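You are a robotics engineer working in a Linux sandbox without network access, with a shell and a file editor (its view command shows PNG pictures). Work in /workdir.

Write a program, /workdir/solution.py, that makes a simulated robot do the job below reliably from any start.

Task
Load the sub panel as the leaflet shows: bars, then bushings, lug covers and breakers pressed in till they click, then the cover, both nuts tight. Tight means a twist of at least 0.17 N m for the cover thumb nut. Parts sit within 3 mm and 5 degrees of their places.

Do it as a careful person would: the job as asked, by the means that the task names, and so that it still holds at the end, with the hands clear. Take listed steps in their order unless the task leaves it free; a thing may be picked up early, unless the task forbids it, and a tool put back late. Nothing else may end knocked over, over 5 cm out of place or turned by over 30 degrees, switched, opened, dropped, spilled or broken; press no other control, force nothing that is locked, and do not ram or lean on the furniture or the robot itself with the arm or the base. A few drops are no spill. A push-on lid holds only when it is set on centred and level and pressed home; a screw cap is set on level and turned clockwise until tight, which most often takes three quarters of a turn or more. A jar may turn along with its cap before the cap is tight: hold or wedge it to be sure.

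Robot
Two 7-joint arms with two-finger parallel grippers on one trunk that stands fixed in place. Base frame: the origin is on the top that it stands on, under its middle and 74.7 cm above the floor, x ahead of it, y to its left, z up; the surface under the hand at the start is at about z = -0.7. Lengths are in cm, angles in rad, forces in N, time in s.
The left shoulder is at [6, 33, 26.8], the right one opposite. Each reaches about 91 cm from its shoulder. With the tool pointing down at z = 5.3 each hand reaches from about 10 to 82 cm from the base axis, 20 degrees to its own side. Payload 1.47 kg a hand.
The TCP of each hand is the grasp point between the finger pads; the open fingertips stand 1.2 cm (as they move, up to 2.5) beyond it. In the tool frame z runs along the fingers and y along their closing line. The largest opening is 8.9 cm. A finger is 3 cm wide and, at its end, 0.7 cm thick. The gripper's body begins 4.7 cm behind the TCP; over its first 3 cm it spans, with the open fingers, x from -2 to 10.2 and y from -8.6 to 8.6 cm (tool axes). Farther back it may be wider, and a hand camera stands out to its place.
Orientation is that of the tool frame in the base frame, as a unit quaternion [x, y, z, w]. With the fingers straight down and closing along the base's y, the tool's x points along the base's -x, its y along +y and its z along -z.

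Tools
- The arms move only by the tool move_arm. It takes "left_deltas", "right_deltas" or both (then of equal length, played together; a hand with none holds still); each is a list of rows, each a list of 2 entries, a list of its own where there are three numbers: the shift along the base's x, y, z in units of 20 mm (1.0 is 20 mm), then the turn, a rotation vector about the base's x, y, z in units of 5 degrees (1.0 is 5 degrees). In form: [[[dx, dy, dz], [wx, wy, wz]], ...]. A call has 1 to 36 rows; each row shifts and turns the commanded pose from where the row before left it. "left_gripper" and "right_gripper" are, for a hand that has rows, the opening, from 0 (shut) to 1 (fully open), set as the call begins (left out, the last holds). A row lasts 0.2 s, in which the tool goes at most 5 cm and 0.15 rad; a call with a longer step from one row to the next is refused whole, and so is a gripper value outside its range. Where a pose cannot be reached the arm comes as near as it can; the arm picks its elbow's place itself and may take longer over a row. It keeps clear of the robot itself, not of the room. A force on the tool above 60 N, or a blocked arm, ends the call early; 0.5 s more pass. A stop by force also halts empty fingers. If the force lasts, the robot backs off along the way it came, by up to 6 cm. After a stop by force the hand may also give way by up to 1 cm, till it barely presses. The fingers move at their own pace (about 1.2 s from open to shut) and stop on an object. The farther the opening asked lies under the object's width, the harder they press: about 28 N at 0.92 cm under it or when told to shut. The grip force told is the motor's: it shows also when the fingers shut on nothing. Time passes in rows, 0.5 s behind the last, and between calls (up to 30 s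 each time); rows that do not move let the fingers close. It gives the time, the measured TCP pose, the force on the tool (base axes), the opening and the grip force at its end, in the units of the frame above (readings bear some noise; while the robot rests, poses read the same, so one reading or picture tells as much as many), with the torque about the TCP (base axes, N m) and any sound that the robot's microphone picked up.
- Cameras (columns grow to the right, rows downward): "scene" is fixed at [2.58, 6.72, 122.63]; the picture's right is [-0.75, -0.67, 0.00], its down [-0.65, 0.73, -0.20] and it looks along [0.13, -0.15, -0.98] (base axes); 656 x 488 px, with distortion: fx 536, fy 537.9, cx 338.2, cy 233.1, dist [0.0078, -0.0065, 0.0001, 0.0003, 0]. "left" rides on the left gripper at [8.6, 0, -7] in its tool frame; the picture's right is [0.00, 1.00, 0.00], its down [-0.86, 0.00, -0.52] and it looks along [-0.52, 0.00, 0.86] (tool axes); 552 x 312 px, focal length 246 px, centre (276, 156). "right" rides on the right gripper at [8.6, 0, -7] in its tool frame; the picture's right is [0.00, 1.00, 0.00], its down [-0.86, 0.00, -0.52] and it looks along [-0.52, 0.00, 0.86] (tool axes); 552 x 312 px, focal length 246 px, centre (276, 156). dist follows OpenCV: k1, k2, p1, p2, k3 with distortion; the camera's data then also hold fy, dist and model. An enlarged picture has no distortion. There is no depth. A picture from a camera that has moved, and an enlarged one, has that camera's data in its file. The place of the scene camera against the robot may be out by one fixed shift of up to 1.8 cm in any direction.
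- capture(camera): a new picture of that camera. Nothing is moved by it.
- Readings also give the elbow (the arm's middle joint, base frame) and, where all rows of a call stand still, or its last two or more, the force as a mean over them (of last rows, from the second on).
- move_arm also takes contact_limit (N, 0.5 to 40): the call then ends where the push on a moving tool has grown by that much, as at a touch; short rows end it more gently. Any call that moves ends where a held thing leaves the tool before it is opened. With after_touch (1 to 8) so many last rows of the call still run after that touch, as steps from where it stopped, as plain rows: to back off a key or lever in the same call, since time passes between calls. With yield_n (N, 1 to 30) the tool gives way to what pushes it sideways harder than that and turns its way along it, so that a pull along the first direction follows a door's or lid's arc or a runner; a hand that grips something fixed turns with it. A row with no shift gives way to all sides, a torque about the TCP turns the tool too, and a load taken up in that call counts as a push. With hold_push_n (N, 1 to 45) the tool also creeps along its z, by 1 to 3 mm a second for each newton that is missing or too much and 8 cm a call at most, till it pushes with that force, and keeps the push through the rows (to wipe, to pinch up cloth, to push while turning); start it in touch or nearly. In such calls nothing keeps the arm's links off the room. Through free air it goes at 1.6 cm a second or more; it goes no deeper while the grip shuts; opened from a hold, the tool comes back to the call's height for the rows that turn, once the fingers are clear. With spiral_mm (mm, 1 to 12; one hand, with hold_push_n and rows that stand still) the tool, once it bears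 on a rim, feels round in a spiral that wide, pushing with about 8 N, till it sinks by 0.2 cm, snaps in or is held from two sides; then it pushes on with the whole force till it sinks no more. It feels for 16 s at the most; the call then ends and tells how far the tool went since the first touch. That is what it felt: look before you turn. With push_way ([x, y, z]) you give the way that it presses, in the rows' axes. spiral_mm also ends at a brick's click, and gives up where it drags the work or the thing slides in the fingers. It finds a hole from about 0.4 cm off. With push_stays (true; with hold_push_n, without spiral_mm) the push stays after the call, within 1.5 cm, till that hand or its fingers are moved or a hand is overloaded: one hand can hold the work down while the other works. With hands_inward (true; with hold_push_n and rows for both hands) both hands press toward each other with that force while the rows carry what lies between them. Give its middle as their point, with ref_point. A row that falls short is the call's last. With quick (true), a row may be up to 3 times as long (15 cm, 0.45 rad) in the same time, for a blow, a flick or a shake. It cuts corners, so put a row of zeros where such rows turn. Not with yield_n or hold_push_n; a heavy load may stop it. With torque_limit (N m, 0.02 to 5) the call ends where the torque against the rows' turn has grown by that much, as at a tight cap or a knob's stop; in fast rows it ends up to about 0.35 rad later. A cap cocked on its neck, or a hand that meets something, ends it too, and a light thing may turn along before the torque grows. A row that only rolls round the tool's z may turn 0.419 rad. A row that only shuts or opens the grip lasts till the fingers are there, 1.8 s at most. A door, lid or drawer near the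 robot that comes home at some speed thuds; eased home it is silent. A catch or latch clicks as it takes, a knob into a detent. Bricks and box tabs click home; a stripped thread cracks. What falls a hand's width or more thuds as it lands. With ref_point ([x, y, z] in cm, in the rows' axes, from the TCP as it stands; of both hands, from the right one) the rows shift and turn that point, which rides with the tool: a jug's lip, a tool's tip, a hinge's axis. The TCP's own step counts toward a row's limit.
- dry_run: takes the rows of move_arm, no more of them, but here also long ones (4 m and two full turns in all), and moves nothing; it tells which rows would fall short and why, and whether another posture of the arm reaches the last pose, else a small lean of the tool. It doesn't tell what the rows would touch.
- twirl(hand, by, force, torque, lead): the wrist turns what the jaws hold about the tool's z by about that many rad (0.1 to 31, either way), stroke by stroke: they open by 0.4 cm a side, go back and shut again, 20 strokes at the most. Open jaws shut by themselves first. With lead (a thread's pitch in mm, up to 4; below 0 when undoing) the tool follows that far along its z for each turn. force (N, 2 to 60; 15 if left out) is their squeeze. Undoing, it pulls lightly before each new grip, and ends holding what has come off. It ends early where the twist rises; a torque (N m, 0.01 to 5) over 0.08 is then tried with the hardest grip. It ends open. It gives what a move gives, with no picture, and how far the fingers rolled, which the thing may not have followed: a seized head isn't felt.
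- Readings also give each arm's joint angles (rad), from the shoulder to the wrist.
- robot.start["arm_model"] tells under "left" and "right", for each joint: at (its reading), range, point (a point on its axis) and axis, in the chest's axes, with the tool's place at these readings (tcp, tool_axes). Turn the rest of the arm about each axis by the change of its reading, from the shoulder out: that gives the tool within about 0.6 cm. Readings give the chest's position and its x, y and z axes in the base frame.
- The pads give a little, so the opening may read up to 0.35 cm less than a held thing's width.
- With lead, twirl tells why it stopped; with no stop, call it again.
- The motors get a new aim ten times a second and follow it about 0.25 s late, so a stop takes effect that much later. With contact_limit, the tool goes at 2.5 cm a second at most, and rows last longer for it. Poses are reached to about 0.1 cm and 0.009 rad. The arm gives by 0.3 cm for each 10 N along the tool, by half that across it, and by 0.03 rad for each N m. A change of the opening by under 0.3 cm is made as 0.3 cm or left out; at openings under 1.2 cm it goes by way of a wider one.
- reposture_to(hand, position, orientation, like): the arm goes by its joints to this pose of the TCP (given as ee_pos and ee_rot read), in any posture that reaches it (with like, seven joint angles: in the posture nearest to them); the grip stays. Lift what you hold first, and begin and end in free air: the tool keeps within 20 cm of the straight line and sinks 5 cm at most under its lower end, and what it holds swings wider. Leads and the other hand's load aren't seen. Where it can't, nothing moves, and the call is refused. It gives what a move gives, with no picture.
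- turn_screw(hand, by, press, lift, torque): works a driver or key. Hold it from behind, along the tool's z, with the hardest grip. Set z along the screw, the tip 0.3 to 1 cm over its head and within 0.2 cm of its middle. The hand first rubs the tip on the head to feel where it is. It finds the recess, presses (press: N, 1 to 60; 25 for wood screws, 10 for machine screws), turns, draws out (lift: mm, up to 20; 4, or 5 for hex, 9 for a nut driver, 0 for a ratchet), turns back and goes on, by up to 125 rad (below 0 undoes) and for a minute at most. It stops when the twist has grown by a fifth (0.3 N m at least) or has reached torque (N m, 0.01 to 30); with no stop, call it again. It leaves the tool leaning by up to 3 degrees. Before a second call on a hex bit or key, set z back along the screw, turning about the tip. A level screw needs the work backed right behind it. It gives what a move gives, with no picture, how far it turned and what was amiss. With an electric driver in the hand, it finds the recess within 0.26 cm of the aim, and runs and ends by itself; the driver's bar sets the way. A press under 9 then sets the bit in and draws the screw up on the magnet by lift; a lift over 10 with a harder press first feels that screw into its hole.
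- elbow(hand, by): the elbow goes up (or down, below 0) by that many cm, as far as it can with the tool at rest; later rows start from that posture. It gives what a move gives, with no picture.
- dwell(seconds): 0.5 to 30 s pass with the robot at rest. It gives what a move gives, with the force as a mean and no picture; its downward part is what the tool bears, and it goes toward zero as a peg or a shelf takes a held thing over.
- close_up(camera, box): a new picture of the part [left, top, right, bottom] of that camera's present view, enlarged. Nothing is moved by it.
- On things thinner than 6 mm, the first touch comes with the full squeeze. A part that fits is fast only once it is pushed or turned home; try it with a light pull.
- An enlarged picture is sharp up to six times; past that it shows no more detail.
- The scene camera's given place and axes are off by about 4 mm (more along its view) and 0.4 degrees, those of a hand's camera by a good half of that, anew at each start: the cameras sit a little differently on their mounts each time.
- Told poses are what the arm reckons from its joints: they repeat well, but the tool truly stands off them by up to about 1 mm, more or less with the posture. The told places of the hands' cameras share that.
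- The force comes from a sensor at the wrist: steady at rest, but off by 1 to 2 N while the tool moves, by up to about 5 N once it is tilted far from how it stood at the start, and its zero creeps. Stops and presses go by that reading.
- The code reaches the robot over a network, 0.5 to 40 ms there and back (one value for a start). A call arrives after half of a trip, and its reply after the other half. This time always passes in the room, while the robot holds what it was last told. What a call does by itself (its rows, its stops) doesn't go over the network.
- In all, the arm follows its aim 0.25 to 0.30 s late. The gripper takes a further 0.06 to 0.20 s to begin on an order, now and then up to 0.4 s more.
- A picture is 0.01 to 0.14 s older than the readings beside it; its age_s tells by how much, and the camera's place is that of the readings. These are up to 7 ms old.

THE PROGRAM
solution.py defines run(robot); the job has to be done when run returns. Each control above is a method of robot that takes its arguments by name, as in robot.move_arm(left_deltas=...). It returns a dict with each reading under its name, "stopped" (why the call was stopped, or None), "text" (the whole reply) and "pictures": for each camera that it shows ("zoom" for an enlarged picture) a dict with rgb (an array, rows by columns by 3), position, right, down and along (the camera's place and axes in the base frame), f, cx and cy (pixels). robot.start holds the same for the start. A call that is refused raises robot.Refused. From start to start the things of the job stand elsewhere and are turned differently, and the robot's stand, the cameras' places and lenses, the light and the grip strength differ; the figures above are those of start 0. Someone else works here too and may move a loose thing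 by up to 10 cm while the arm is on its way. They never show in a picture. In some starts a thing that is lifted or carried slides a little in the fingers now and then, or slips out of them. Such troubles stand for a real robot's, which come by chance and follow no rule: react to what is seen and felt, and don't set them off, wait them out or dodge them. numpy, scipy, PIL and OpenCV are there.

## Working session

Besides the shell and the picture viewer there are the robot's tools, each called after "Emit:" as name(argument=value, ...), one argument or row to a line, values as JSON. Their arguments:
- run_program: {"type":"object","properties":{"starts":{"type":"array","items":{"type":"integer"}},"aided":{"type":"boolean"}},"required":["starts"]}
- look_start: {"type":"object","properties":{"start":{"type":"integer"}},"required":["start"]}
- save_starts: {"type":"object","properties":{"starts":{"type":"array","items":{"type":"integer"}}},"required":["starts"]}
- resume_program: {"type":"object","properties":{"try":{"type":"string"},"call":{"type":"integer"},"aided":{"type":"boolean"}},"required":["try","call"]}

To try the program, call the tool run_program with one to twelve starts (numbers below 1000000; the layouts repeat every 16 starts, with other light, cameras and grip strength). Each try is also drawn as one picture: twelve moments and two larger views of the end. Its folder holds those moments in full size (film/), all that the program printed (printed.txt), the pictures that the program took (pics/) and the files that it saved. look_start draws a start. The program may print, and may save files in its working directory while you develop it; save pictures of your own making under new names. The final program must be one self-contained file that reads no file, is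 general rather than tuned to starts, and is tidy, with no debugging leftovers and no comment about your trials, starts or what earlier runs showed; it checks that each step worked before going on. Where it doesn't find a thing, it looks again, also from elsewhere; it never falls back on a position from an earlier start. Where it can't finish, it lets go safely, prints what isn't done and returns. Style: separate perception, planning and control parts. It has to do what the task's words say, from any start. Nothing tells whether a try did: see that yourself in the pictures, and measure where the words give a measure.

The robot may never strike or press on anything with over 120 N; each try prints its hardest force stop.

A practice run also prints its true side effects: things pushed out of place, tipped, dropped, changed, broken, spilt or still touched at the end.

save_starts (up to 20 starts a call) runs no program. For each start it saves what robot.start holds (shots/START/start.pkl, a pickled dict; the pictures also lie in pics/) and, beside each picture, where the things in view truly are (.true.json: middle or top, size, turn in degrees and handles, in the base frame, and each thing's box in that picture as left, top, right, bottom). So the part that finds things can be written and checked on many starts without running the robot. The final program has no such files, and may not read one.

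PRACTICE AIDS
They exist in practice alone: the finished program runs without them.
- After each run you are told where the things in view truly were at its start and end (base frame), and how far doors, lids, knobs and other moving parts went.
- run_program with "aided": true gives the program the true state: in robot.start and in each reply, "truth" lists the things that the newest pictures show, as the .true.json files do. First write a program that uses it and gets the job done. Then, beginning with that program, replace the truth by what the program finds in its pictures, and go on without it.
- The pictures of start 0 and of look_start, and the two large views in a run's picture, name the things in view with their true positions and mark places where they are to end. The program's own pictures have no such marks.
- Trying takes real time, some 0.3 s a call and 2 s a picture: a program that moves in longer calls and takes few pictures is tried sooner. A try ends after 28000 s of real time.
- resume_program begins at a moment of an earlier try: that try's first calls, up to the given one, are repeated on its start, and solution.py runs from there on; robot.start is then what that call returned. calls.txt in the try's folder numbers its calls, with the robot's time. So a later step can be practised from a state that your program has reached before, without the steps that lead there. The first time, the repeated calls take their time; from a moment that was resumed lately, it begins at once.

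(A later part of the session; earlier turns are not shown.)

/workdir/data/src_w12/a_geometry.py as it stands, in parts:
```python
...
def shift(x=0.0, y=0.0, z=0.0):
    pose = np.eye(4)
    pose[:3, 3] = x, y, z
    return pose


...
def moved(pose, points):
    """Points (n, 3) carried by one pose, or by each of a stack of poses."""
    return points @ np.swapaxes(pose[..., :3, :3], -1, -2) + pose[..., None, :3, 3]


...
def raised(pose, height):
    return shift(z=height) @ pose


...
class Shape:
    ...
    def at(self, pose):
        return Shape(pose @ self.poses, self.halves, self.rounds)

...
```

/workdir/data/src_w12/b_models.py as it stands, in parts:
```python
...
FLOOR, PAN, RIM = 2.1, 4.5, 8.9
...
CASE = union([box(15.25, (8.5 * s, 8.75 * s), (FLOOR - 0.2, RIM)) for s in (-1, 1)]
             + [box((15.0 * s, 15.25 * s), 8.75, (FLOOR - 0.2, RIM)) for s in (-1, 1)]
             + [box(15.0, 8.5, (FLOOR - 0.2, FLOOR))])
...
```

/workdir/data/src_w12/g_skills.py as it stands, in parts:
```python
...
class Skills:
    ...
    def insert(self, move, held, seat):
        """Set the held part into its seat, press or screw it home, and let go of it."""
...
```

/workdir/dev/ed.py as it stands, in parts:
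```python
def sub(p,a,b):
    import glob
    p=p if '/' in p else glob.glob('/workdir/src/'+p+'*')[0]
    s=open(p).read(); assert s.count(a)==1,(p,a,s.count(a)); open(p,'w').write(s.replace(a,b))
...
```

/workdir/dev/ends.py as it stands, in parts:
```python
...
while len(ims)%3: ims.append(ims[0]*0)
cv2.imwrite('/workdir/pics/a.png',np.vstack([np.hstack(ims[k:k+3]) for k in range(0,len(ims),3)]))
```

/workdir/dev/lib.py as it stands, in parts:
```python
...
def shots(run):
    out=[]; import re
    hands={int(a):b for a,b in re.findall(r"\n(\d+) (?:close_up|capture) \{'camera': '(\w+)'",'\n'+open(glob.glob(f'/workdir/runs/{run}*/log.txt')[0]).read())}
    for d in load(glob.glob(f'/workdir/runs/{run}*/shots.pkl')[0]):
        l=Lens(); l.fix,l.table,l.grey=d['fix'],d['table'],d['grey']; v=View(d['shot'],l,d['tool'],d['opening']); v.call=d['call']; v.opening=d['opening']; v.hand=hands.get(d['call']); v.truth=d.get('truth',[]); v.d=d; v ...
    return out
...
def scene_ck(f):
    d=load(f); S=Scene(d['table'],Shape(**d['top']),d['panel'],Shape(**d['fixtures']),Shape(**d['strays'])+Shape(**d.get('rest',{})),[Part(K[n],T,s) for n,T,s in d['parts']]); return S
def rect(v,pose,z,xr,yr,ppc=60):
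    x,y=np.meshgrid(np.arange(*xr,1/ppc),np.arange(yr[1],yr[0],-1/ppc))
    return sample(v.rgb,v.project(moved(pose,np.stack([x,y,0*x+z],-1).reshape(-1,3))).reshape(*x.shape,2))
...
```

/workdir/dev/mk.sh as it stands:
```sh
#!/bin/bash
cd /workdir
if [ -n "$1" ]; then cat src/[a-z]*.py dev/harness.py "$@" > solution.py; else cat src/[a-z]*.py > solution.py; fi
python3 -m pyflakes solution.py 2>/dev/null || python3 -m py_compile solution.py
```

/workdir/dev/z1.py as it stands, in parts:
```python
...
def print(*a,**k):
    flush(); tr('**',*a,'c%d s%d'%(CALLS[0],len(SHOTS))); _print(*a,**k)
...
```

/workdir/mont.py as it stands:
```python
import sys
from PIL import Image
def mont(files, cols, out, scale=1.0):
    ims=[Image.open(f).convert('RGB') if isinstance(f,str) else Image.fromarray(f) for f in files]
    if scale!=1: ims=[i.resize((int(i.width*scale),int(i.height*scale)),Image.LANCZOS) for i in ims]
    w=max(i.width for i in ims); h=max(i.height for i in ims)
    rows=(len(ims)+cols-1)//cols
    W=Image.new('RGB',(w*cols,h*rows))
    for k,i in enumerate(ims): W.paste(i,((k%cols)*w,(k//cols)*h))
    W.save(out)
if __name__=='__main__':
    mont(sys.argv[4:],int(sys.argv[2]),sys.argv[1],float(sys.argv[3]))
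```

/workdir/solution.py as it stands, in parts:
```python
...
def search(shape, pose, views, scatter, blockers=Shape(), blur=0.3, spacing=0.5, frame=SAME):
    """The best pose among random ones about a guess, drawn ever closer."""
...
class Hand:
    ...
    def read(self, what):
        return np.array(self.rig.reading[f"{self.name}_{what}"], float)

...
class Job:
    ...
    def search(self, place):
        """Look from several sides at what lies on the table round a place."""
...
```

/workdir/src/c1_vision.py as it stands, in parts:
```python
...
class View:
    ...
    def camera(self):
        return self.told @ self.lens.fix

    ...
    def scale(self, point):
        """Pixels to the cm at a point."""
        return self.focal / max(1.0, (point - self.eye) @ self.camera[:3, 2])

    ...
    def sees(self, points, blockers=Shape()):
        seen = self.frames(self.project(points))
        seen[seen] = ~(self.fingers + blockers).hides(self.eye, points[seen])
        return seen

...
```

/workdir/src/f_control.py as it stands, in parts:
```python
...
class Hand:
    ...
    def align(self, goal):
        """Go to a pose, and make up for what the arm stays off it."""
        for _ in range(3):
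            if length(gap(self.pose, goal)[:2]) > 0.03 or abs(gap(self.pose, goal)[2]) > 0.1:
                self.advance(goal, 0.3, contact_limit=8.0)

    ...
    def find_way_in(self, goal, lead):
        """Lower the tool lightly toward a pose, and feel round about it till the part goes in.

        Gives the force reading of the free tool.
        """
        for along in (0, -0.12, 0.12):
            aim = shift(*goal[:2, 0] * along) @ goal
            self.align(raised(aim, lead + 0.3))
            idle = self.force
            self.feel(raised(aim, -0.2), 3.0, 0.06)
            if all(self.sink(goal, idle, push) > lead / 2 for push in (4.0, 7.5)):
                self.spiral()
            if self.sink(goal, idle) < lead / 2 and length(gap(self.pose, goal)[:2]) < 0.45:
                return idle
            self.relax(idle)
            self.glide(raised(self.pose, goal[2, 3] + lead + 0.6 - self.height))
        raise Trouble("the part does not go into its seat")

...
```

```bash
cd /workdir && (cd dev; python3 lg.py 060_start102 right 879 885 | cut -c1-120); python3 - <<'E'
import sys; sys.path.insert(0,'dev')
from ed import *
sub('f_','''        for along in (0, -0.12, 0.12):
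            aim = shift(*goal[:2, 0] * along) @ goal
            self.align(raised(aim, lead + 0.3))
            idle = self.force
''','''        idle = self.force
        for along in (0, -0.12, 0.12):
            aim = shift(*goal[:2, 0] * along) @ goal
            self.align(raised(aim, lead + 0.3))
''')
E
cat src/a_geometry.py src/d_motion.py
```

```text
879 move_arm {} [29.41,-24.7,19.83] F [0.1,0.5,-1.4] T [-0.1,0.04,0.02] 4.41 27.3
880 move_arm {contact_limit: 6.0} [29.41,-24.65,13.02] F [-0.2,0.4,-1.1] T [-0.08,-0.01,0.01] 4.41 27.7
881 close_up {camera: right, }  F  T   
882 close_up {camera: right, }  F  T   
883 move_arm {contact_limit: 8.0} [29.39,-24.31,12.22] F [-0.7,-0.5,-0.9] T [-0.17,0.05,0.07] 4.41 27.8
884 move_arm {contact_limit: 8.0} [29.41,-24.27,12.23] F [-1.7,-2.1,-1.3] T [-0.11,0.01,0.09] 4.41 27.9
885 move_arm {contact_limit: 8.0} [29.44,-24.27,12.23] F [0.1,-3.5,-2.0] T [-0.2,0.02,0.02] 4.41 27.6
"""Load the sub panel: bars, bushings, lug covers, breakers, cover and nuts.

The file has five parts: geometry and models, perception, planning, control,
and the job itself. Lengths are in cm, forces in N, poses are 4 x 4 matrices
in the base frame unless a name or comment says otherwise.
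"""
import heapq
import itertools
from collections import defaultdict
from contextlib import contextmanager, suppress
from dataclasses import dataclass, field, replace
from functools import cached_property, lru_cache

import cv2
import numpy as np
from scipy import ndimage
from scipy.spatial import ConvexHull
from scipy.spatial.transform import Rotation

RANDOM = np.random.default_rng(0)
UP = np.array([0.0, 0.0, 1.0])


class Trouble(Exception):
    """A step did not work out; the caller may try it another way."""


class Refusal(Trouble):
    """The robot would not take a call; nothing has moved."""


class NoWay(Trouble):
    """No clear way to a posture was found; nothing has moved."""


class Lost(Trouble):
    """The part in question is not where it was thought to be."""


class Stuck(Trouble):
    """No way to go on was found."""


# =============================================================================
# Geometry
# =============================================================================

def shift(x=0.0, y=0.0, z=0.0):
    pose = np.eye(4)
    pose[:3, 3] = x, y, z
    return pose


def twist(step):
    """The pose of a shift step[:3] and a rotation vector step[3:], or a stack of such poses."""
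    pose = np.tile(np.eye(4), (*step.shape[:-1], 1, 1))
    pose[..., :3, 3], pose[..., :3, :3] = step[..., :3], Rotation.from_rotvec(step[..., 3:]).as_matrix()
    return pose


def turn(axis, degrees):
    step = np.zeros(6)
    step[3 + "xyz".index(axis)] = np.radians(degrees)
    return twist(step)


def inverse(pose):
    return np.linalg.inv(pose)


def moved(pose, points):
    """Points (n, 3) carried by one pose, or by each of a stack of poses."""
    return points @ np.swapaxes(pose[..., :3, :3], -1, -2) + pose[..., None, :3, 3]


def gap(start, end):
    """Shift and rotation vector, in base axes, from one pose to another."""
    spin = end[..., :3, :3] @ np.swapaxes(start[..., :3, :3], -1, -2)
    return np.concatenate([end[..., :3, 3] - start[..., :3, 3],
                           Rotation.from_matrix(spin).as_rotvec()], axis=-1)


def nudged(pose, step):
    """The pose after a shift and a turn about its own origin, in base axes."""
    return shift(*pose[:3, 3]) @ twist(step) @ shift(*-pose[:3, 3]) @ pose


def raised(pose, height):
    return shift(z=height) @ pose


def heading(pose):
    """Direction of the pose's x axis on the table, in degrees."""
    return np.degrees(np.arctan2(pose[1, 0], pose[0, 0]))


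def length(vectors):
    return np.linalg.norm(vectors, axis=-1)


def spread(half, spacing):
    """Evenly spaced values from -half to half, both ends included."""
    return np.linspace(-half, half, int(np.ceil(2 * half / spacing)) + 1)


class Shape:
    """A set of boxes and cylinders. One without height is a flat mark."""

    def __init__(self, poses=(), halves=(), rounds=()):
        self.poses = np.reshape(poses, (-1, 4, 4))
        self.halves = np.reshape(halves, (-1, 3)).astype(float)
        self.rounds = np.array(rounds, bool).reshape(-1)

    def __add__(self, other):
        return Shape(np.concatenate([self.poses, other.poses]),
                     np.concatenate([self.halves, other.halves]),
                     np.concatenate([self.rounds, other.rounds]))

    def __getitem__(self, index):
        return Shape(self.poses[index], self.halves[index], self.rounds[index])

    def at(self, pose):
        return Shape(pose @ self.poses, self.halves, self.rounds)

    def grown(self, margin):
        solid = self.halves[:, 2] > 0
        return Shape(self.poses[solid], self.halves[solid] + margin, self.rounds[solid])

    def near(self, point, reach):
        """Only the solids that may come within reach of a point."""
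        local = np.einsum("ki,kij->kj", point - self.poses[:, :3, 3], self.poses[:, :3, :3])
        return self[length(np.maximum(np.abs(local) - self.halves, 0)) < reach]

    def cut(self, height):
        """The solids that reach through a height, drawn out far above and below it."""
        rise = np.abs(self.poses[:, 2, :3])
        through = np.abs(self.poses[:, 2, 3] - height) < (rise * self.halves).sum(1)
        upright = rise[:, 2] > 0.9
        return Shape(self.poses[through], (self.halves + 50 * (rise > 0.9))[through],
                     (self.rounds & upright)[through])

    def solids(self):
        for pose, half, is_round in zip(self.poses, self.halves, self.rounds):
            if half[2] > 0:
                yield pose, half, is_round

    def distance(self, points, reach=10.0):
        """Signed distance of each point from the solids, at most reach."""
        flat = points.reshape(-1, 3).astype(np.float32).T.copy()
        nearest = np.full(flat.shape[1], reach, np.float32)
        for pose, half, is_round in self.solids():
            bound = np.abs(pose[:3, :3]) @ half + reach
            close = np.flatnonzero((np.abs(flat[0] - np.float32(pose[0, 3])) < bound[0])
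                                   & (np.abs(flat[1] - np.float32(pose[1, 3])) < bound[1])
                                   & (np.abs(flat[2] - np.float32(pose[2, 3])) < bound[2]))
            local = pose[:3, :3].T @ (flat[:, close] - pose[:3, 3:])
            over = np.abs(local) - half[:, None]
            if is_round:
                over = np.stack([np.hypot(local[0], local[1]) - half[0], over[2]])
            outside = np.sqrt((np.maximum(over, 0) ** 2).sum(0))
            nearest[close] = np.minimum(nearest[close], outside + np.minimum(over.max(0), 0))
        return nearest.reshape(points.shape[:-1])

    def entry(self, eye, points):
        """The share of the way from the eye to each point that is free of solids."""
        free = np.ones(len(points))
        for pose, half, is_round in self.solids():
            origin = (eye - pose[:3, 3]) @ pose[:3, :3]
            rays = ((points - eye) @ pose[:3, :3]).T + 1e-9
            near = (-np.sign(rays) * half[:, None] - origin[:, None]) / rays
            far = (np.sign(rays) * half[:, None] - origin[:, None]) / rays
            enter, leave = np.maximum(near.max(0), 0), np.minimum(far.min(0), free)
            if is_round:
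                square = rays[0] ** 2 + rays[1] ** 2
                middle = -(origin[:2] @ rays[:2]) / square
                root = middle ** 2 - (origin[:2] @ origin[:2] - half[0] ** 2) / square
                root = np.sqrt(np.maximum(root, 0))
                enter, leave = np.maximum(enter, middle - root), np.minimum(leave, middle + root)
            free = np.where(enter < leave, enter, free)
        return free

    def hides(self, eye, points):
        """Whether a solid lies between the eye and each point."""
        return self.entry(eye, points) < 1

    def skin(self, spacing):
        """Points all over the surfaces of the solids."""
        parts = []
        for pose, half, is_round in self.solids():
            grid = np.stack(np.meshgrid(*[spread(h, spacing) for h in half]), -1).reshape(-1, 3)
            grid = grid[(np.abs(grid) > half - 1e-6).any(1)]
            if is_round:
                grid[:, :2] *= np.minimum(1, half[0] / (length(grid[:, :2]) + 1e-9))[:, None]
            parts.append(moved(pose, grid))
        return np.concatenate(parts)

    def outline(self, eye, spacing):
        """Points and directions of the edges that show to the eye."""
        points, tangents = [], []
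        for pose, half, is_round in zip(self.poses, self.halves, self.rounds):
            edges, local = cylinder_edges if is_round else box_edges, (eye - pose[:3, 3]) @ pose[:3, :3]
            if half[2] == 0 and local[2] < 0.25 * length(local):
                continue
            for spots, tangent in edges(half, local, spacing):
                points.append(moved(pose, spots))
                tangents.append(np.broadcast_to(tangent, spots.shape) @ pose[:3, :3].T)
        if not points:
            return np.zeros((0, 3)), np.zeros((0, 3))
        points, tangents = np.concatenate(points), np.concatenate(tangents)
        free = ~self.grown(-0.02).hides(eye, points)
        return points[free], tangents[free]


def stations(half, spacing):
    """Places along an edge that keep clear of its ends."""
    count = max(1, int(round(2 * half / spacing)))
    return (np.arange(count) + 0.5 - count / 2) * 2 * max(half - 0.1, half / 2) / count


def box_edges(half, eye, spacing):
    for axis in range(3):
        first, second = (axis + 1) % 3, (axis + 2) % 3
        for signs in itertools.product((-1, 1), repeat=2):
            corner = np.zeros(3)
            corner[[first, second]] = np.array(signs)
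            if half[2] == 0:
                shows = corner[2] > 0
            else:
                shows = (corner * eye > half)[[first, second]].any()
            if shows and half[axis] > 0.2:
                tangent = np.eye(3)[axis]
                yield corner * half + stations(half[axis], spacing)[:, None] * tangent, tangent


def cylinder_edges(half, eye, spacing):
    radius, up = half[0], np.array([0.0, 0.0, 1.0])
    angles = np.linspace(0, 2 * np.pi, max(8, int(2 * np.pi * radius / spacing)), endpoint=False)
    out = np.stack([np.cos(angles), np.sin(angles), 0 * angles], 1)
    for sign in (1, -1) if half[2] else (1,):
        shows = (sign * eye[2] > half[2]) | ((out @ eye > radius) & (half[2] > 0))
        yield out[shows] * radius + sign * half[2] * up, np.cross(up, out[shows])
    away = np.hypot(eye[0], eye[1])
    if half[2] > 0.2 and away > 2 * radius:
        for sign in (1, -1):
            angle = np.arctan2(eye[1], eye[0]) + sign * np.arccos(radius / away)
            foot = radius * np.array([np.cos(angle), np.sin(angle), 0])
            yield foot + stations(half[2], spacing)[:, None] * up, up


def box(x, y, z):
    """A box from a (low, high) pair, or from a half width, along each axis."""
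    ends = np.array([sorted(a) if np.ndim(a) else (-a, a) for a in (x, y, z)], float)
    return Shape(shift(*ends.mean(1)), (ends[:, 1] - ends[:, 0]) / 2, [False])


def cylinder(x, y, diameter, z):
    return Shape(shift(x, y, np.mean(z)), [diameter / 2, diameter / 2, (z[1] - z[0]) / 2], [True])


def union(shapes):
    return sum(shapes, Shape())


# =============================================================================
# Planning: the arms' postures and paths
# =============================================================================

SWEEP = np.array([1, 1, 1, 1, 0.6, 1, 0.4])     # how much each joint's motion counts
PARKED = np.array([-2.7, 0.1, 0, 1.2, 0, 1.85, -0.8])   # turned away from the table


class Chain:
    """Kinematics and outline of one arm; every method takes stacks of postures."""

    def __init__(self, start, name):
        model = start["arm_model"][name]
        chest = shift(*start["chest position"])
        chest[:3, :3] = np.transpose(start["chest axes"])
        self.points = moved(chest, np.array(model["point"], float))
        self.axes = np.array(model["axis"]) @ chest[:3, :3].T
        self.axes /= length(self.axes)[:, None]
        self.limits = np.array(model["range"], float)
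        self.shoulder = self.points[0].copy()
        self.side = np.sign(self.shoulder[1])
        tool = shift(*model["tcp"])
        tool[:3, :3] = Rotation.from_matrix(np.transpose(model["tool_axes"])).as_matrix()
        undo = self.frames(-np.array([model["at"]]), reverse=True)[0]
        self.straight_tool = undo[7] @ chest @ tool
        self.points = np.array([moved(undo[k], self.points[k:k + 1])[0] for k in range(7)])
        self.axes = np.array([undo[k, :3, :3] @ self.axes[k] for k in range(7)])
        self._fill_with_balls()

    def _fill_with_balls(self):
        balls = []
        for link, a, b, radius in LINKS:
            for share in np.linspace(0, 1, int(length(np.subtract(b, a)) / 3.5) + 2):
                centre = np.add(a, share * np.subtract(b, a)) * (1, -self.side, 1)
                balls.append((link, *(centre + self.shoulder), radius))
        hand = ([(0, y, z, 4.0) for y in (-2, 2) for z in (-7.5, -12.5)]
                + [(0, y, -6, 2.2) for y in (-6.5, 6.5)] + [(0, y, -1, 2.6) for y in (-4, 0, 4)]
                + [(-4.5, 0, -9.8, 2.6), (9.2, 0, -8.2, 2.2), (5.5, 0, -10.2, 1.6)])
        for *centre, radius in hand:
            balls.append((7, *moved(self.straight_tool, np.array([centre]))[0], radius))
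        balls = np.array(balls)
        self.links, self.centres, self.radii = balls[:, 0].astype(int), balls[:, 1:4], balls[:, 4]
        a, b = self.links[:, None], self.links[None, :]
        self.pairs = np.nonzero(((a <= 1) & (b >= 4)) | ((a <= 3) & (b >= 6))
                                | ((a == 2) & (b == 5)) | ((a == 4) & (b == 7)))
        self.spacings = (self.radii[:, None] + self.radii + 1.8 * ((a <= 2) & (b < 7)))[self.pairs]

    def frames(self, postures, reverse=False):
        """How each link has moved from its place in the straight arm: (n, 8, 4, 4)."""
        frames = np.tile(np.eye(4), (len(postures), 8, 1, 1))
        for k, (axis, point) in enumerate(zip(self.axes, self.points)):
            cross = np.cross(np.eye(3), axis)
            angle = postures[:, k, None, None]
            step = frames[:, 7].copy()
            step[:, :3, :3] += np.sin(angle) * cross + (1 - np.cos(angle)) * (cross @ cross)
            step[:, :3, 3] = point - step[:, :3, :3] @ point
            if reverse:
                step = frames[:, k] @ step @ inverse(frames[:, k])
            frames[:, k + 1] = step @ frames[:, k] if reverse else frames[:, k] @ step
        return frames

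    def tool(self, postures):
        return self.frames(postures)[:, 7] @ self.straight_tool

    def jacobian(self, frames):
        """Tool motion for each joint, with 20 cm counted like one radian."""
        axes = np.einsum("nkij,kj->nki", frames[:, :7, :3, :3], self.axes)
        points = np.einsum("nkij,kj->nki", frames[:, :7, :3, :3], self.points)
        tcp = (frames[:, 7] @ self.straight_tool)[:, None, :3, 3]
        arms = tcp - points - frames[:, :7, :3, 3]
        return np.concatenate([np.cross(axes, arms) / 20, axes], 2).transpose(0, 2, 1)

    def follow(self, postures, poses, steps=5, frozen=()):
        """The postures that least joint motion leads to, and whether they reach the poses."""
        postures = postures.copy()
        for step in range(steps + 1):
            frames = self.frames(postures)
            error = gap(frames[:, 7] @ self.straight_tool, poses) / (20, 20, 20, 1, 1, 1)
            if step == steps:
                break
            jacobian = self.jacobian(frames)
            jacobian[:, :, list(frozen)] = 0
            damping = (1e-4 + 0.05 * (error ** 2).sum(1))[:, None, None] * np.eye(6)
            back = jacobian.transpose(0, 2, 1)
            change = back @ np.linalg.solve(jacobian @ back + damping, error[..., None])
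            postures += change[..., 0]
        return postures, length(error) < 2e-3

    def postures_for(self, poses):
        """Postures that reach the poses, and the number of the pose that each reaches."""
        swings = np.array([0, -0.5, 0.5, -1.0, 1.0, -1.6, 0, -0.9, 0.9])
        flips = np.array([0, 0, 0, 0, 0, 0, 1, 1, 1])
        owner = np.repeat(np.arange(len(poses)), len(swings))
        swings, flips = np.tile(swings, len(poses)), np.tile(flips, len(poses))
        wrist = poses[owner, :3, 3] - 25 * poses[owner, :3, 2] - self.shoulder
        reach = np.clip(length(wrist), 20, 62)
        seeds = np.zeros((len(owner), 7))
        seeds[:, 0] = -self.side * np.arctan2(wrist[:, 1], wrist[:, 0]) - swings
        seeds[:, 1] = np.interp(reach, (20, 40, 62), (-0.6, 0.1, 1.0))
        seeds[:, 2] = swings
        seeds[:, 3] = np.interp(reach, (20, 40, 62), (2.6, 1.9, 0.8))
        seeds[:, 4] = np.pi * flips
        seeds[:, 5] = np.where(flips, -0.6, 1.0)
        wanted = np.swapaxes(self.tool(seeds)[:, :3, :3], 1, 2) @ poses[owner, :3, :3]
        seeds[:, 6] = -self.side * np.arctan2(wanted[:, 1, 0] - wanted[:, 0, 1],
                                              wanted[:, 0, 0] + wanted[:, 1, 1])
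        postures, good = self.follow(seeds, poses[owner], 14, frozen=[2])
        postures[:, ::2] = (postures[:, ::2] + np.pi) % (2 * np.pi) - np.pi
        good &= self.slack(postures) > 0.08
        return postures[good], owner[good]

    def slack(self, postures):
        """How far the postures stay from the nearest joint stop."""
        return np.minimum(postures - self.limits[:, 0], self.limits[:, 1] - postures).min(-1)

    def balls(self, postures):
        frames = self.frames(postures)[:, self.links]
        return np.einsum("nkij,kj->nki", frames[..., :3, :3], self.centres) + frames[..., :3, 3]

    def self_clearance(self, balls):
        a, b = self.pairs
        balls = balls.astype(np.float32)
        return (length(balls[:, a] - balls[:, b]) - self.spacings).min(1)

    def awkwardness(self, postures):
        """Low for postures far from the stops, with the elbow up and the tool nimble."""
        frames = self.frames(postures)
        elbow = moved(frames[:, 3], self.points[3:4])[:, 0] - self.shoulder
        jacobian = self.jacobian(frames)
        nimble = np.sqrt(np.abs(np.linalg.eigvalsh(jacobian @ jacobian.transpose(0, 2, 1))[:, 0]))
        return (12 * np.maximum(0, 0.5 - self.slack(postures)) + 0.1 * (30 - elbow[:, 2])
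                + 20 * np.maximum(0, 0.3 - nimble) + 0.3 * np.abs(postures[:, 2])
                + 0.2 * np.abs(postures[:, 4]))


class Space:
    """The room as one arm meets it: things to keep clear of, and the other arm."""

    def __init__(self, chain, obstacles, other_balls, other_radii):
        self.chain, self.obstacles = chain, obstacles
        self.other_balls, self.other_radii = other_balls.astype(np.float32), other_radii

    def _from_other_arm(self, points, radii):
        flat = points.reshape(-1, 3).astype(np.float32)
        square = ((flat ** 2).sum(1)[:, None] + (self.other_balls ** 2).sum(1)
                  - 2 * flat @ self.other_balls.T)
        apart = (np.sqrt(np.maximum(square, 0)) - self.other_radii).min(1)
        return (apart.reshape(points.shape[:2]) - radii).min(1)

    def link_clearance(self, postures):
        """Room round the arm's links; the hand counts only against the robot itself."""
        chain = self.chain
        balls = chain.balls(postures)
        links = (chain.links >= 2) & (chain.links < 7)
        room = (self.obstacles.distance(balls[:, links], 12) - chain.radii[links]).min(1)
        return np.minimum.reduce([room, chain.self_clearance(balls) + 1.0,
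                                  self._from_other_arm(balls, chain.radii + (chain.links < 7)) - 0.5])

    def clearance(self, postures, cargo):
        """Room round the whole arm; cargo holds points of hand and load, in the tool frame."""
        points = moved(self.chain.tool(postures), cargo)
        own = self.chain.balls(postures)[:, self.chain.links <= 4]
        tips = points[:, ::7]
        apart = length(tips[:, :, None] - own[:, None]) - self.chain.radii[self.chain.links <= 4]
        return np.minimum.reduce([self.link_clearance(postures), apart.min((1, 2)),
                                  self.obstacles.distance(points, 4).min(1),
                                  self._from_other_arm(points, 0.0) - 1.5])

    def tracks(self, paths, near=None):
        """Ways to lead the tool along paths of poses (n, steps, 4, 4), the best first.

        Each is (cost, number of the path, postures along it).
        """
        postures, owner = self.chain.postures_for(paths[:, -1])
        if not len(owner):
            return []
        track = [postures]
        good = np.ones(len(owner), bool)
        for step in range(paths.shape[1] - 2, -1, -1):
            postures, reached = self.chain.follow(postures, paths[owner, step])
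            good &= reached & (self.chain.slack(postures) > 0.08)
            track.insert(0, postures)
        track, owner = np.stack(track, 1)[good], owner[good]
        if not len(owner):
            return []
        flat = track.reshape(-1, 7)
        room = self.link_clearance(flat).reshape(len(owner), -1).min(1)
        cost = (self.chain.awkwardness(flat).reshape(len(owner), -1).max(1)
                + 0.6 * np.maximum(0, 4.5 - room))
        if near is not None:
            cost += 0.3 * length(track[:, 0] - near)
        return [(cost[k], owner[k], track[k]) for k in np.argsort(cost) if room[k] > 1.0]

    def _stepping_stones(self, start, goal, cargo, margin, scatter):
        between = start + np.linspace(0, 1, 5)[:, None] * (goal - start)
        stones = []
        for height in (5, 12, 22):
            poses = shift(z=height) @ self.chain.tool(between)
            postures, reached = self.chain.follow(between, poses, 10)
            stones.append(postures[reached])
        for bend in (0.9, 1.5):
            aloft = between * (1, 0, 0, 0, 1, 1, 1) + (0, 0, 0, bend, 0, 0, 0)
            stones += [aloft[::2], aloft[::4] * (0, 1, 1, 1, 1, 1, 1)]
        stones = np.concatenate(stones + [between])
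        extra = stones[RANDOM.integers(len(stones), size=120)] + RANDOM.normal(0, scatter, (120, 7))
        stones = np.concatenate([stones, extra])
        stones = stones[self.chain.slack(stones) > 0.08]
        return stones[self.clearance(stones, cargo) > margin][:70]

    def route(self, start, goal, cargo, margin=2.5):
        """Postures to pass on a clear way from start to goal, the goal included."""
        ends = self.clearance(np.array([start, goal]), cargo)

        def is_clear(a, b):
            count = int(np.abs(b - a).max() / 0.05) + 2
            line = a + np.linspace(0, 1, count)[:, None] * (b - a)
            tcp = self.chain.tool(np.concatenate([line, [start, goal]]))[:, :3, 3]
            need = np.minimum(margin, np.min([ends[k] - 0.3 + 0.1 * length(tcp[:-2] - tcp[k - 2])
                                              for k in (0, 1)], axis=0))
            return bool((self.clearance(line, cargo) > need).all())

        if is_clear(start, goal):
            return [goal]
        for scatter in (0.3, 0.6, 0.9):
            nodes = [start, goal, *self._stepping_stones(start, goal, cargo, margin, scatter)]
            queue, done, checks = [(0.0, 0.0, [0])], set(), 0
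            while queue and checks < 250:
                _, spent, path = heapq.heappop(queue)
                if path[-1] in done:
                    continue
                checks += 1
                if len(path) > 1 and not is_clear(nodes[path[-2]], nodes[path[-1]]):
                    continue
                if path[-1] == 1:
                    return [nodes[k] for k in path[1:]]
                done.add(path[-1])
                for k in set(range(len(nodes))) - done:
                    cost = spent + 0.3 + length(nodes[k] - nodes[path[-1]])
                    guess = cost + 1.5 * length(nodes[k] - goal) + 0.3 * (k != 1)
                    heapq.heappush(queue, (guess, cost, path + [k]))
        raise NoWay("no clear way for the arm")


def looking(eye, target, rolls=range(0, 360, 30)):
    """Tool poses whose camera stands at the eye and looks at the target."""
    along = np.subtract(target, eye) / length(np.subtract(target, eye))
    right = np.cross((1, 0, 0), along)
    camera = shift(*eye)
    camera[:3, :3] = np.transpose([right, np.cross(along, right), along * length(right)])
    camera[:3, :3] /= length(right)
    return np.array([camera @ turn("z", roll) @ inverse(CAMERA) for roll in rolls])
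```

```bash
cd /workdir && cat > dev/r3.py <<'E'
from lib import *
import re,os
by={}
for d in sorted(glob.glob('/workdir/runs/0[4-6]*')):
    s=int(d.split('start')[1]); rv=sorted(glob.glob(d+'/rv_1[0-9][0-9].pkl'))
    if rv and os.path.exists(d+'/shots.pkl'): by[s%16]=(d,rv[0])
print(sorted(by))
ims=[]
for k,(d,rv) in sorted(by.items()):
    S=scene_ck(rv); V=shots(d.split('/')[-1])[:72]
    pts=moved(S.panel,np.array([(x,y,PAN+0.05) for x in np.arange(-10,10.1,0.5) for y in (0,)]))
    im=np.zeros((120,630,3),np.uint8)
    for v in sorted(V,key=lambda v:v.scale(pts[20])):
        if (pts[20]-v.eye)@v.camera[:3,2]<5: continue
        seen=v.sees(pts,CASE.at(S.panel)); m=np.interp(np.linspace(-10.5,10.5,630),np.arange(-10,10.1,0.5),seen)>0.9
        if m.sum()>200: im[:,m]=rect(v,S.panel,PAN,(-10.5,10.5),(-1.5,2.5),30)[:120,:630][:,m]
    cv2.putText(im,str(k),(4,14),0,0.5,(255,255,0),1); ims.append(im)
while len(ims)%2: ims.append(ims[0]*0)
cv2.imwrite('/workdir/pics/a.png',np.vstack([np.hstack(ims[i:i+2]) for i in range(0,len(ims),2)])[...,::-1])
E
cd dev && python3 r3.py; cat ../src/c3_strays.py
```

```text
[0, 1, 2, 3, 4, 5, 6, 7, 8, 9, 10, 11, 12, 13, 14, 15]
# =============================================================================
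# Perception: a part that has fallen, and may lie anyhow
# =============================================================================

SIGHTS = Rotation.random(600, 0).as_matrix()[:, 2]


@lru_cache(maxsize=None)
def outlines(kind):
    """For each of the sights: points of the outline about the part's middle, directions, weights."""
    shape, found = kind.shape.at(inverse(kind.middle)), []
    shape = shape[shape.halves.max(1) > 0.3]
    for sight in SIGHTS:
        points, tangents = shape.outline(25 * sight, 0.2)
        some = np.linspace(0, len(points) - 1, 48).astype(int)
        found.append((points[some], tangents[some], len(points) * length(np.cross(tangents[some], sight))))
    points, tangents, weights = (np.array(a, np.float32) for a in zip(*found))
    return points, tangents, weights / weights.sum(1).mean()


def backdrop(view, room, coarseness=4):
    """For each pixel, the point of the known room that it shows."""
    rows, columns = view.rgb.shape[:2]
    rays = 100 * view.rays(np.dstack(np.meshgrid(np.arange(columns), np.arange(rows))))
    few = rays[coarseness // 2::coarseness, coarseness // 2::coarseness]
    free = room.entry(view.eye, view.eye + few.reshape(-1, 3)).reshape(few.shape[:2])
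    return view.eye + rays * cv2.resize(free, (columns, rows))[..., None]


def strange_edges(view, room, width):
    """The view's field of edges, without soft shading and without the edges of known things."""
    slope = length(cv2.morphologyEx(view.smooth, cv2.MORPH_GRADIENT, np.ones((3, 3)))) + 1e-3
    edges = view.edge_field * (3 - 3.3 * cv2.GaussianBlur(slope, (0, 0), 3) / slope).clip(0, 1)[..., None]
    known = np.zeros_like(edges)
    points, tangents = visible_edges(view, room[room.halves.max(1) < 30], SAME, Shape(), 0.08)
    for pixel, (x, y) in zip(*edge_normals(view, points, tangents)):
        cv2.circle(known, np.rint(pixel).astype(int).tolist(), width, (x * x - y * y, 2 * x * y), -1)
    return edges - 0.7 * known * (edges * known).sum(2, keepdims=True).clip(0, 1)


class Witness:
    """A view that is asked about many poses of one part."""

    def __init__(self, view, kind, room, spot):
        self.view, self.kind, self.scale = view, kind, view.scale(spot)
        behind = backdrop(view, room)
        self.depth = np.float32((behind - view.eye) @ view.camera[:3, 2])
        self.depth[view.covered(view.fingers)] = 0
        few = behind[2::4, 2::4]
        paint = np.max([view.likeness(few.reshape(-1, 3), paint) for paint in kind.paints], 0)
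        self.paint = cv2.resize(np.float32(paint).reshape(few.shape[:2]), self.depth.shape[::-1])
        self.edges = strange_edges(view, room, int(0.08 * self.scale) + 1)

    def scores(self, middles, blur):
        """How well the view bears out each pose of the part's middle."""
        width = max(0.6, blur * self.scale)
        edges = cv2.GaussianBlur(self.edges, (0, 0), width) * max(1, 0.6 * width)
        layers = np.dstack([edges, np.minimum(self.paint, 0.4) - 0.3, self.depth])
        local = np.float32(inverse(self.view.camera) @ middles)
        turns, places = np.swapaxes(local[:, :3, :3], 1, 2), local[:, None, :3, 3]
        sights = np.argmin((places @ local[:, :3, :3])[:, 0] @ np.float32(SIGHTS.T), axis=1)
        points, tangents, weights = (a[sights] for a in outlines(self.kind))
        points, tangents = points @ turns + places, tangents @ turns
        flat = points[..., :2] / points[..., 2:]
        x, y = (tangents[..., k] - flat[..., k] * tangents[..., 2] for k in (0, 1))
        pixels = np.float32(self.view.centre) + self.view.focal * flat
        found = sample(layers, pixels)
        inside = sample(layers, 0.75 * pixels + 0.25 * self.view.project(middles[:, None, :3, 3]))
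        along = (found[..., 0] * (y * y - x * x) - found[..., 1] * 2 * x * y) / (x * x + y * y + 1e-9)
        shown = self.view.frames(pixels) & (points[..., 2] < found[..., 3] + 0.5 + blur)
        return (weights * shown * (np.minimum(along, 1) + inside[..., 2] - 0.1)).sum(1)


class Bed:
    """The known things in a region, which a part may lie on but not in."""

    def __init__(self, kind, region, room):
        skin = moved(inverse(kind.middle), kind.shape.skin(0.5))
        self.skin = skin[RANDOM.permutation(len(skin))[:150]]
        self.frame, self.half, _ = next(region.solids())
        reach, cell = self.half + kind.radius, max(0.25, kind.radius / 35)
        self.grid = self.frame @ shift(*-reach) @ np.diag([cell, cell, cell, 1])
        cells = np.moveaxis(np.indices(np.int32(2 * reach / cell) + 2), 0, -1)
        self.room = room.distance(moved(self.grid, cells), 2)

    def misfits(self, middles):
        """How far the part would float, or be sunk in something, at each pose of its middle."""
        cells = np.rint(moved(inverse(self.grid) @ middles, self.skin)).astype(int)
        cells = cells.clip(0, np.array(self.room.shape) - 1)
        return np.abs(self.room[tuple(np.moveaxis(cells, -1, 0))].min(1))

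    def guesses(self):
        """Random poses of the middle at which the part about rests on something."""
        middles = np.tile(SAME, (12000, 1, 1))
        middles[:, :3, :3] = Rotation.random(len(middles), RANDOM).as_matrix()
        middles[:, :3, 3] = moved(self.frame, RANDOM.uniform(-1, 1, (len(middles), 3)) * self.half)
        return middles[np.argsort(self.misfits(middles))[:2000]]


def varied(poses, count):
    """The first so many of the poses, but no more than a tenth of them from any one place."""
    crowds = defaultdict(itertools.count)
    crowding = [next(crowds[tuple(cell)]) for cell in (poses[:, :3, 3] // 1.5).tolist()]
    return poses[np.array(crowding) < count / 10][:count]


def likely_poses(kind, region, views, room, count=8):
    """Poses in any attitude, with the part's middle in a region, that suit the views."""
    bed = Bed(kind, region, room)
    witnesses = [Witness(view, kind, room, bed.frame[:3, 3]) for view in views]
    swing = 1 / np.sqrt((bed.skin ** 2).sum(1).mean() - (bed.skin ** 2).mean(0))

    def scores(middles, blur):
        return np.concatenate([np.mean([witness.scores(some, blur) for witness in witnesses], 0)
                               - 0.2 * np.maximum(bed.misfits(some) - 0.2 - blur, 0)
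                               for some in np.array_split(middles, len(middles) // 5000 + 1)])

    middles = np.concatenate([bed.guesses() for _ in range(int(5 * bed.half.prod() ** 0.5))])
    for blur, keep in zip(np.geomspace(0.16 + 0.06 * kind.radius, 0.08, 3), (1500, 400, 160)):
        middles = varied(middles[np.argsort(-scores(middles, blur))], keep)
        marks = scores(middles, blur)
        for _ in range(24):
            sizes = RANDOM.normal(0, blur, (len(middles), 6)) * RANDOM.uniform(0.2, 1, (len(middles), 1))
            tried = middles @ twist(sizes * (1, 1, 1, *swing))
            better = scores(tried, blur)
            middles[better > marks], marks = tried[better > marks], np.maximum(better, marks)
    found = []
    for middle in middles[np.argsort(-marks)]:
        twins = np.array(kind.lookalikes(middle @ inverse(kind.middle)))
        twins = (twins[:, None] @ kind.spins).reshape(-1, 4, 4)
        if bed.misfits(middle[None])[0] < 0.7 and all(length(gap(twins, pose)).min() > 0.5 for pose in found):
            found.append(twins[0])
    return found[:count]


def examine(kind, region, views, room):
    """The pose of a part that lies anyhow in a region, and from 0 to 1 how well it shows."""
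    def best_of(guesses):
        poses, edges = zip(*[fit(kind.shape, pose, views, (1, 1, 1, 0.3, 0.3, 0.3), room, 0.3)
                             for pose in guesses])
        colours = np.array([paint_match(kind, pose, views, room) for pose in poses])
        marks = merits(kind, poses, views, room) + colours / 2
        return [(poses[k], min(edges[k], colours[k] + 0.25)) for k in np.argsort(-marks)]

    guesses = likely_poses(kind, region, views, room) if views else []
    if not guesses:
        return region.poses[0], 0.0
    pose, support = best_of([twin for pose, _ in best_of(guesses)[:2] for twin in kind.lookalikes(pose)])[0]
    skin = kind.shape.at(pose).skin(0.5)
    in_sight = max(view.sees(skin, room).mean() for view in views)
    return pose, min(support, 1.2 * in_sight)
```

View /workdir/pics/a.png

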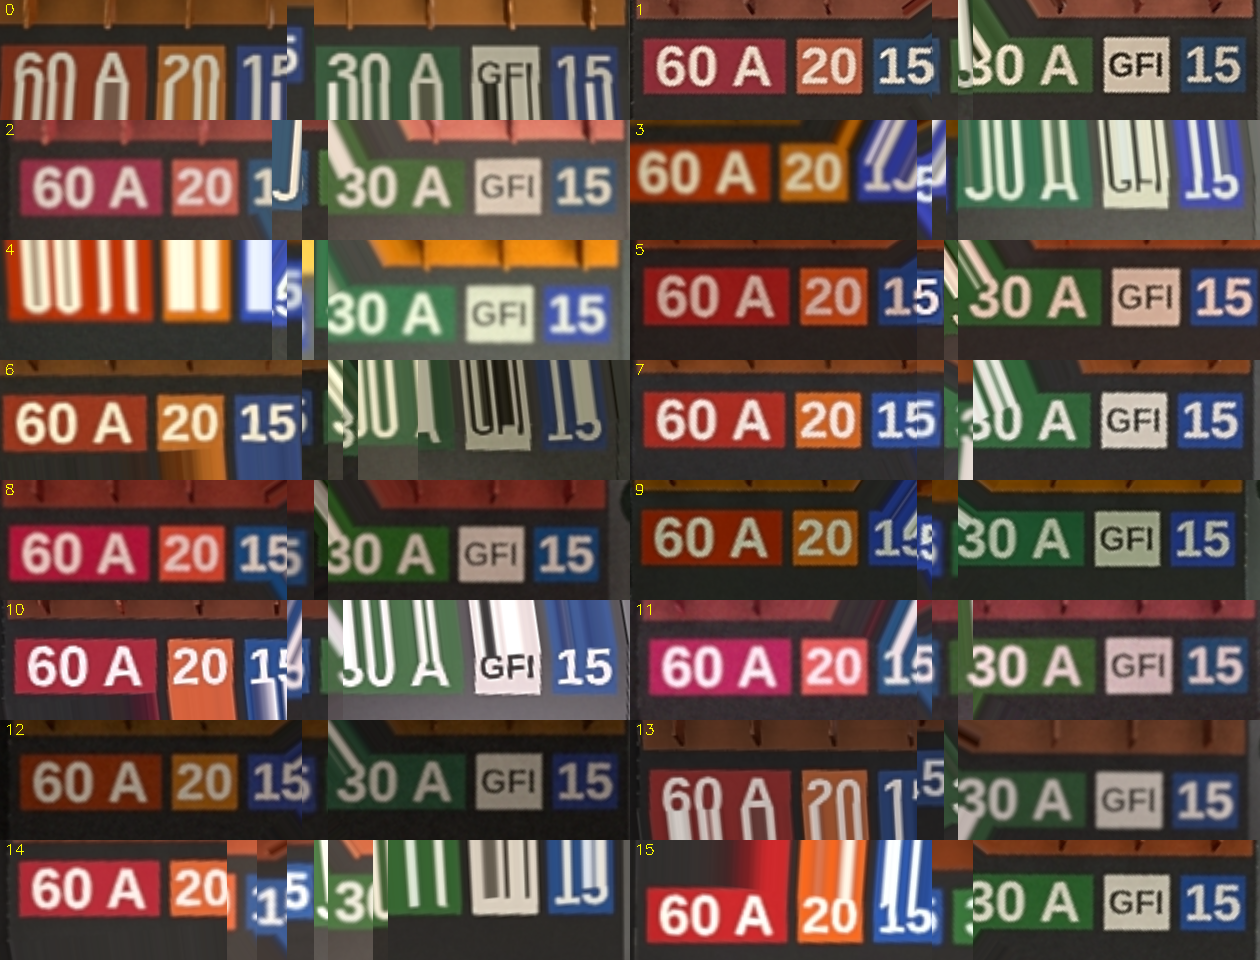

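```bash
cd /workdir && dev/mk.sh && python3 - <<'E'
import ast,re,collections
s=open('solution.py').read(); t=ast.parse(s)
words=collections.Counter(n.id if isinstance(n,ast.Name) else n.attr for n in ast.walk(t) if isinstance(n,(ast.Name,ast.Attribute)) and isinstance(n.ctx,ast.Load))
for n in ast.walk(t):
    if isinstance(n,(ast.FunctionDef,ast.ClassDef)) and not words[n.name] and not n.name.startswith('__'): print('unused def',n.name)
    if isinstance(n,ast.alias) and not words[n.asname or n.name]: print('unused import',n.name)
    if isinstance(n,(ast.Name,)) and isinstance(n.ctx,ast.Store) and not words[n.id] and n.id!='_': print('unused name',n.id,n.lineno)
    if isinstance(n,ast.Attribute) and isinstance(n.ctx,ast.Store) and not words[n.attr]: print('unused attr',n.attr,n.lineno)
    if isinstance(n,ast.FunctionDef):
        used={m.id for m in ast.walk(n) if isinstance(m,ast.Name) and isinstance(m.ctx,ast.Load)}
        for a in n.args.args:
            if a.arg not in used and a.arg!='self': print('unused arg',n.name,a.arg)
        for m in ast.walk(n):
            if isinstance(m,ast.Name) and isinstance(m.ctx,ast.Store) and m.id not in used and m.id!='_': print('unused local',n.name,m.id)
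L=[len(l) for l in s.split('\n')]; print(len(L),[(k,sum(x>k for x in L)) for k in (100,105,110)])
print([n.name for n in ast.walk(t) if isinstance(n,(ast.FunctionDef,ast.ClassDef)) and not ast.get_docstring(n) and n.end_lineno-n.lineno>3 and n.name!='__init__'])
E
python3 - <<'E'
import glob,re
for f in sorted(glob.glob('/workdir/runs/05[0-39]*/trace.txt')+glob.glob('/workdir/runs/06*/trace.txt')):
    L=open(f).read().split('\n'); cur=''
    for i,l in enumerate(L):
        if not l.startswith((' ','*')): cur=l
        if 'slipped' in l:
            nxt=next((m for m in L[i+1:] if m and not m.startswith(' ')),'')
            g=lambda c:(re.search(r'from \[.*?\] up\S+',c) or [c[:50]])[0]
            print(f[14:26],cur[:22],g(cur),'->',g(nxt))
E
```

```text
unused local find_leaflet score
unused def run
unused def on_level
2849 [(100, 76), (105, 25), (110, 0)]
['box_edges', 'cylinder_edges', 'bar', 'fingers_shape', 'Part', 'Grip', 'seating_grips', 'Job', 'run', 'equations', 'best_of', 'missing', '_fill_with_balls', '_from_other_arm', '_stepping_stones', 'call', 'is_clear']
051_start16/ trouble the part slipp trouble the part slipped out of the fingers -> lost 60 A breaker
053_start33/ lug cover left to [12  from [13.0 -3.2 0.8] up1.0 -> from [7.4 4.2 0.7] up0.0
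053_start41/ 20 A breaker right SEA from [34.0 -14.0 3.1] up1.0 -> from [36.6 -19.4 0.9] up-0.0
053_start41/ 15 A breaker right SEA from [44.0 -12.0 3.1] up1.0 -> from [44.0 -12.2 3.0] up1.0
053_start41/ cover left SEAT from [ from [36.8 56.0 2.2] up1.0 -> from [31.0 40.6 1.8] up1.0
053_start43/ 20 A breaker right to  from [34.0 -55.0 0.9] up0.0 -> from [32.4 -48.6 2.9] up1.0
053_start43/ 30 A breaker right to  from [40.0 -44.0 2.2] up0.0 -> from [40.5 -44.0 2.9] up1.0
053_start43/ GFI breaker right SEAT from [20.0 -62.0 3.0] up1.0 -> from [25.2 -58.9 0.8] up0.0
053_start43/ 15 A breaker right to  from [25.1 -48.1 1.0] up0.0 -> from [27.2 -40.7 0.8] up0.0
053_start45/ bushing right SEAT fro from [15.0 -8.8 0.2] up1.0 -> from [15.8 -24.3 0.3] up1.0
053_start45/ 20 A breaker right SEA from [38.0 -70.0 2.4] up1.0 -> ** Stopped, because the part slipped out of the fi
053_start45/ 20 A breaker right SEA from [38.0 -70.0 2.4] up1.0 -> end c669 t1063 sim911
053_start47/ thumb nut left SEAT fr from [40.0 46.0 0.4] up1.0 -> from [41.7 37.8 0.3] up1.0
059_start89/ GFI breaker left SEAT  from [31.3 -12.7 2.9] up1.0 -> from [30.5 -9.7 1.0] up0.0
060_start96/ cover left SEAT from [ from [46.5 40.3 2.0] up1.0 -> from [36.1 24.2 2.0] up1.0
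060_start98/ 15 A breaker left to [ from [30.0 -14.0 0.7] up0.0 -> from [29.2 -14.1 0.6] up0.0
060_start99/ 60 A breaker left SEAT from [46.0 2.0 2.3] up1.0 -> from [50.3 4.4 2.2] up1.0
060_start99/ 20 A breaker left to [ from [25.6 -19.0 0.2] up-0.0 -> from [26.0 -17.9 0.2] up0.0
060_start99/ 30 A breaker left to [ from [44.0 0.0 1.5] up0.0 -> from [45.0 -1.3 1.4] up-0.0
```

```bash
cd /workdir && for d in runs/04[89]* runs/05[0-2]*; do echo "== $d: $(cut -c1-110 $d/printed.txt | head -5 | tr '\n' '|')"; done; ls dev
```

```text
== runs/048_start37: right hand would fall short: row 16, 17, 18, 19, 20, 21, 22, 23, 24, 25, 26, 27, 28, 29, 30, 31, 32, 33, 34, 3|down 15.5 [15.5 29.3 11.3]|down 16 [16.0 29.3 11.1]|down 16.4 [16.4 29.3 10.9]|down 17 free|
== runs/049_start37: 196|
== runs/050_start37: left [-0.75  0.68  0.9   2.74 -1.51 -1.06 -0.08]|right [-1.13  0.69  0.9   2.69 -1.96 -1.08  1.74]|0 free|45 free|90 joint 6, 7 at its end (1 is at the shoulder)[30.0 -12.0 24.9] apart 9.53|
== runs/051_start16: 
== runs/051_start20: 
== runs/051_start23: 
== runs/051_start28: 
== runs/052_start27: 
== runs/052_start28: Looking again: the thumb nut could not be lifted.|
V1.pkl
cal4.pkl
chk_grip.py
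ck.txt
dims.py
drops.py
ed.py
ends.py
harness.py
kin0.py
kin1.py
lg.py
lib.py
mk.sh
mv.py
pole.py
q.py
q2.py
r.py
r2.py
r3.py
r_nut.py
ref.py
rv.py
sh.py
t_att.py
t_cal.py
t_cal2.py
t_cal3.py
t_cam.py
t_col.py
t_col2.py
t_det.py
t_dp.py
t_ex.py
t_fing.py
t_hov.py
t_kin.py
t_leaf.py
t_map.py
t_mod.py
t_paint.py
t_paint2.py
t_parts.py
t_plan.py
t_rand.py
t_seg.py
tl.py
tri1.py
wt.py
x.py
x1.py
x2.py
x3.py
x4.py
x5.py
x6.py
x_base.py
y1.py
y2.py
y3.py
y_m.py
z1.py
```

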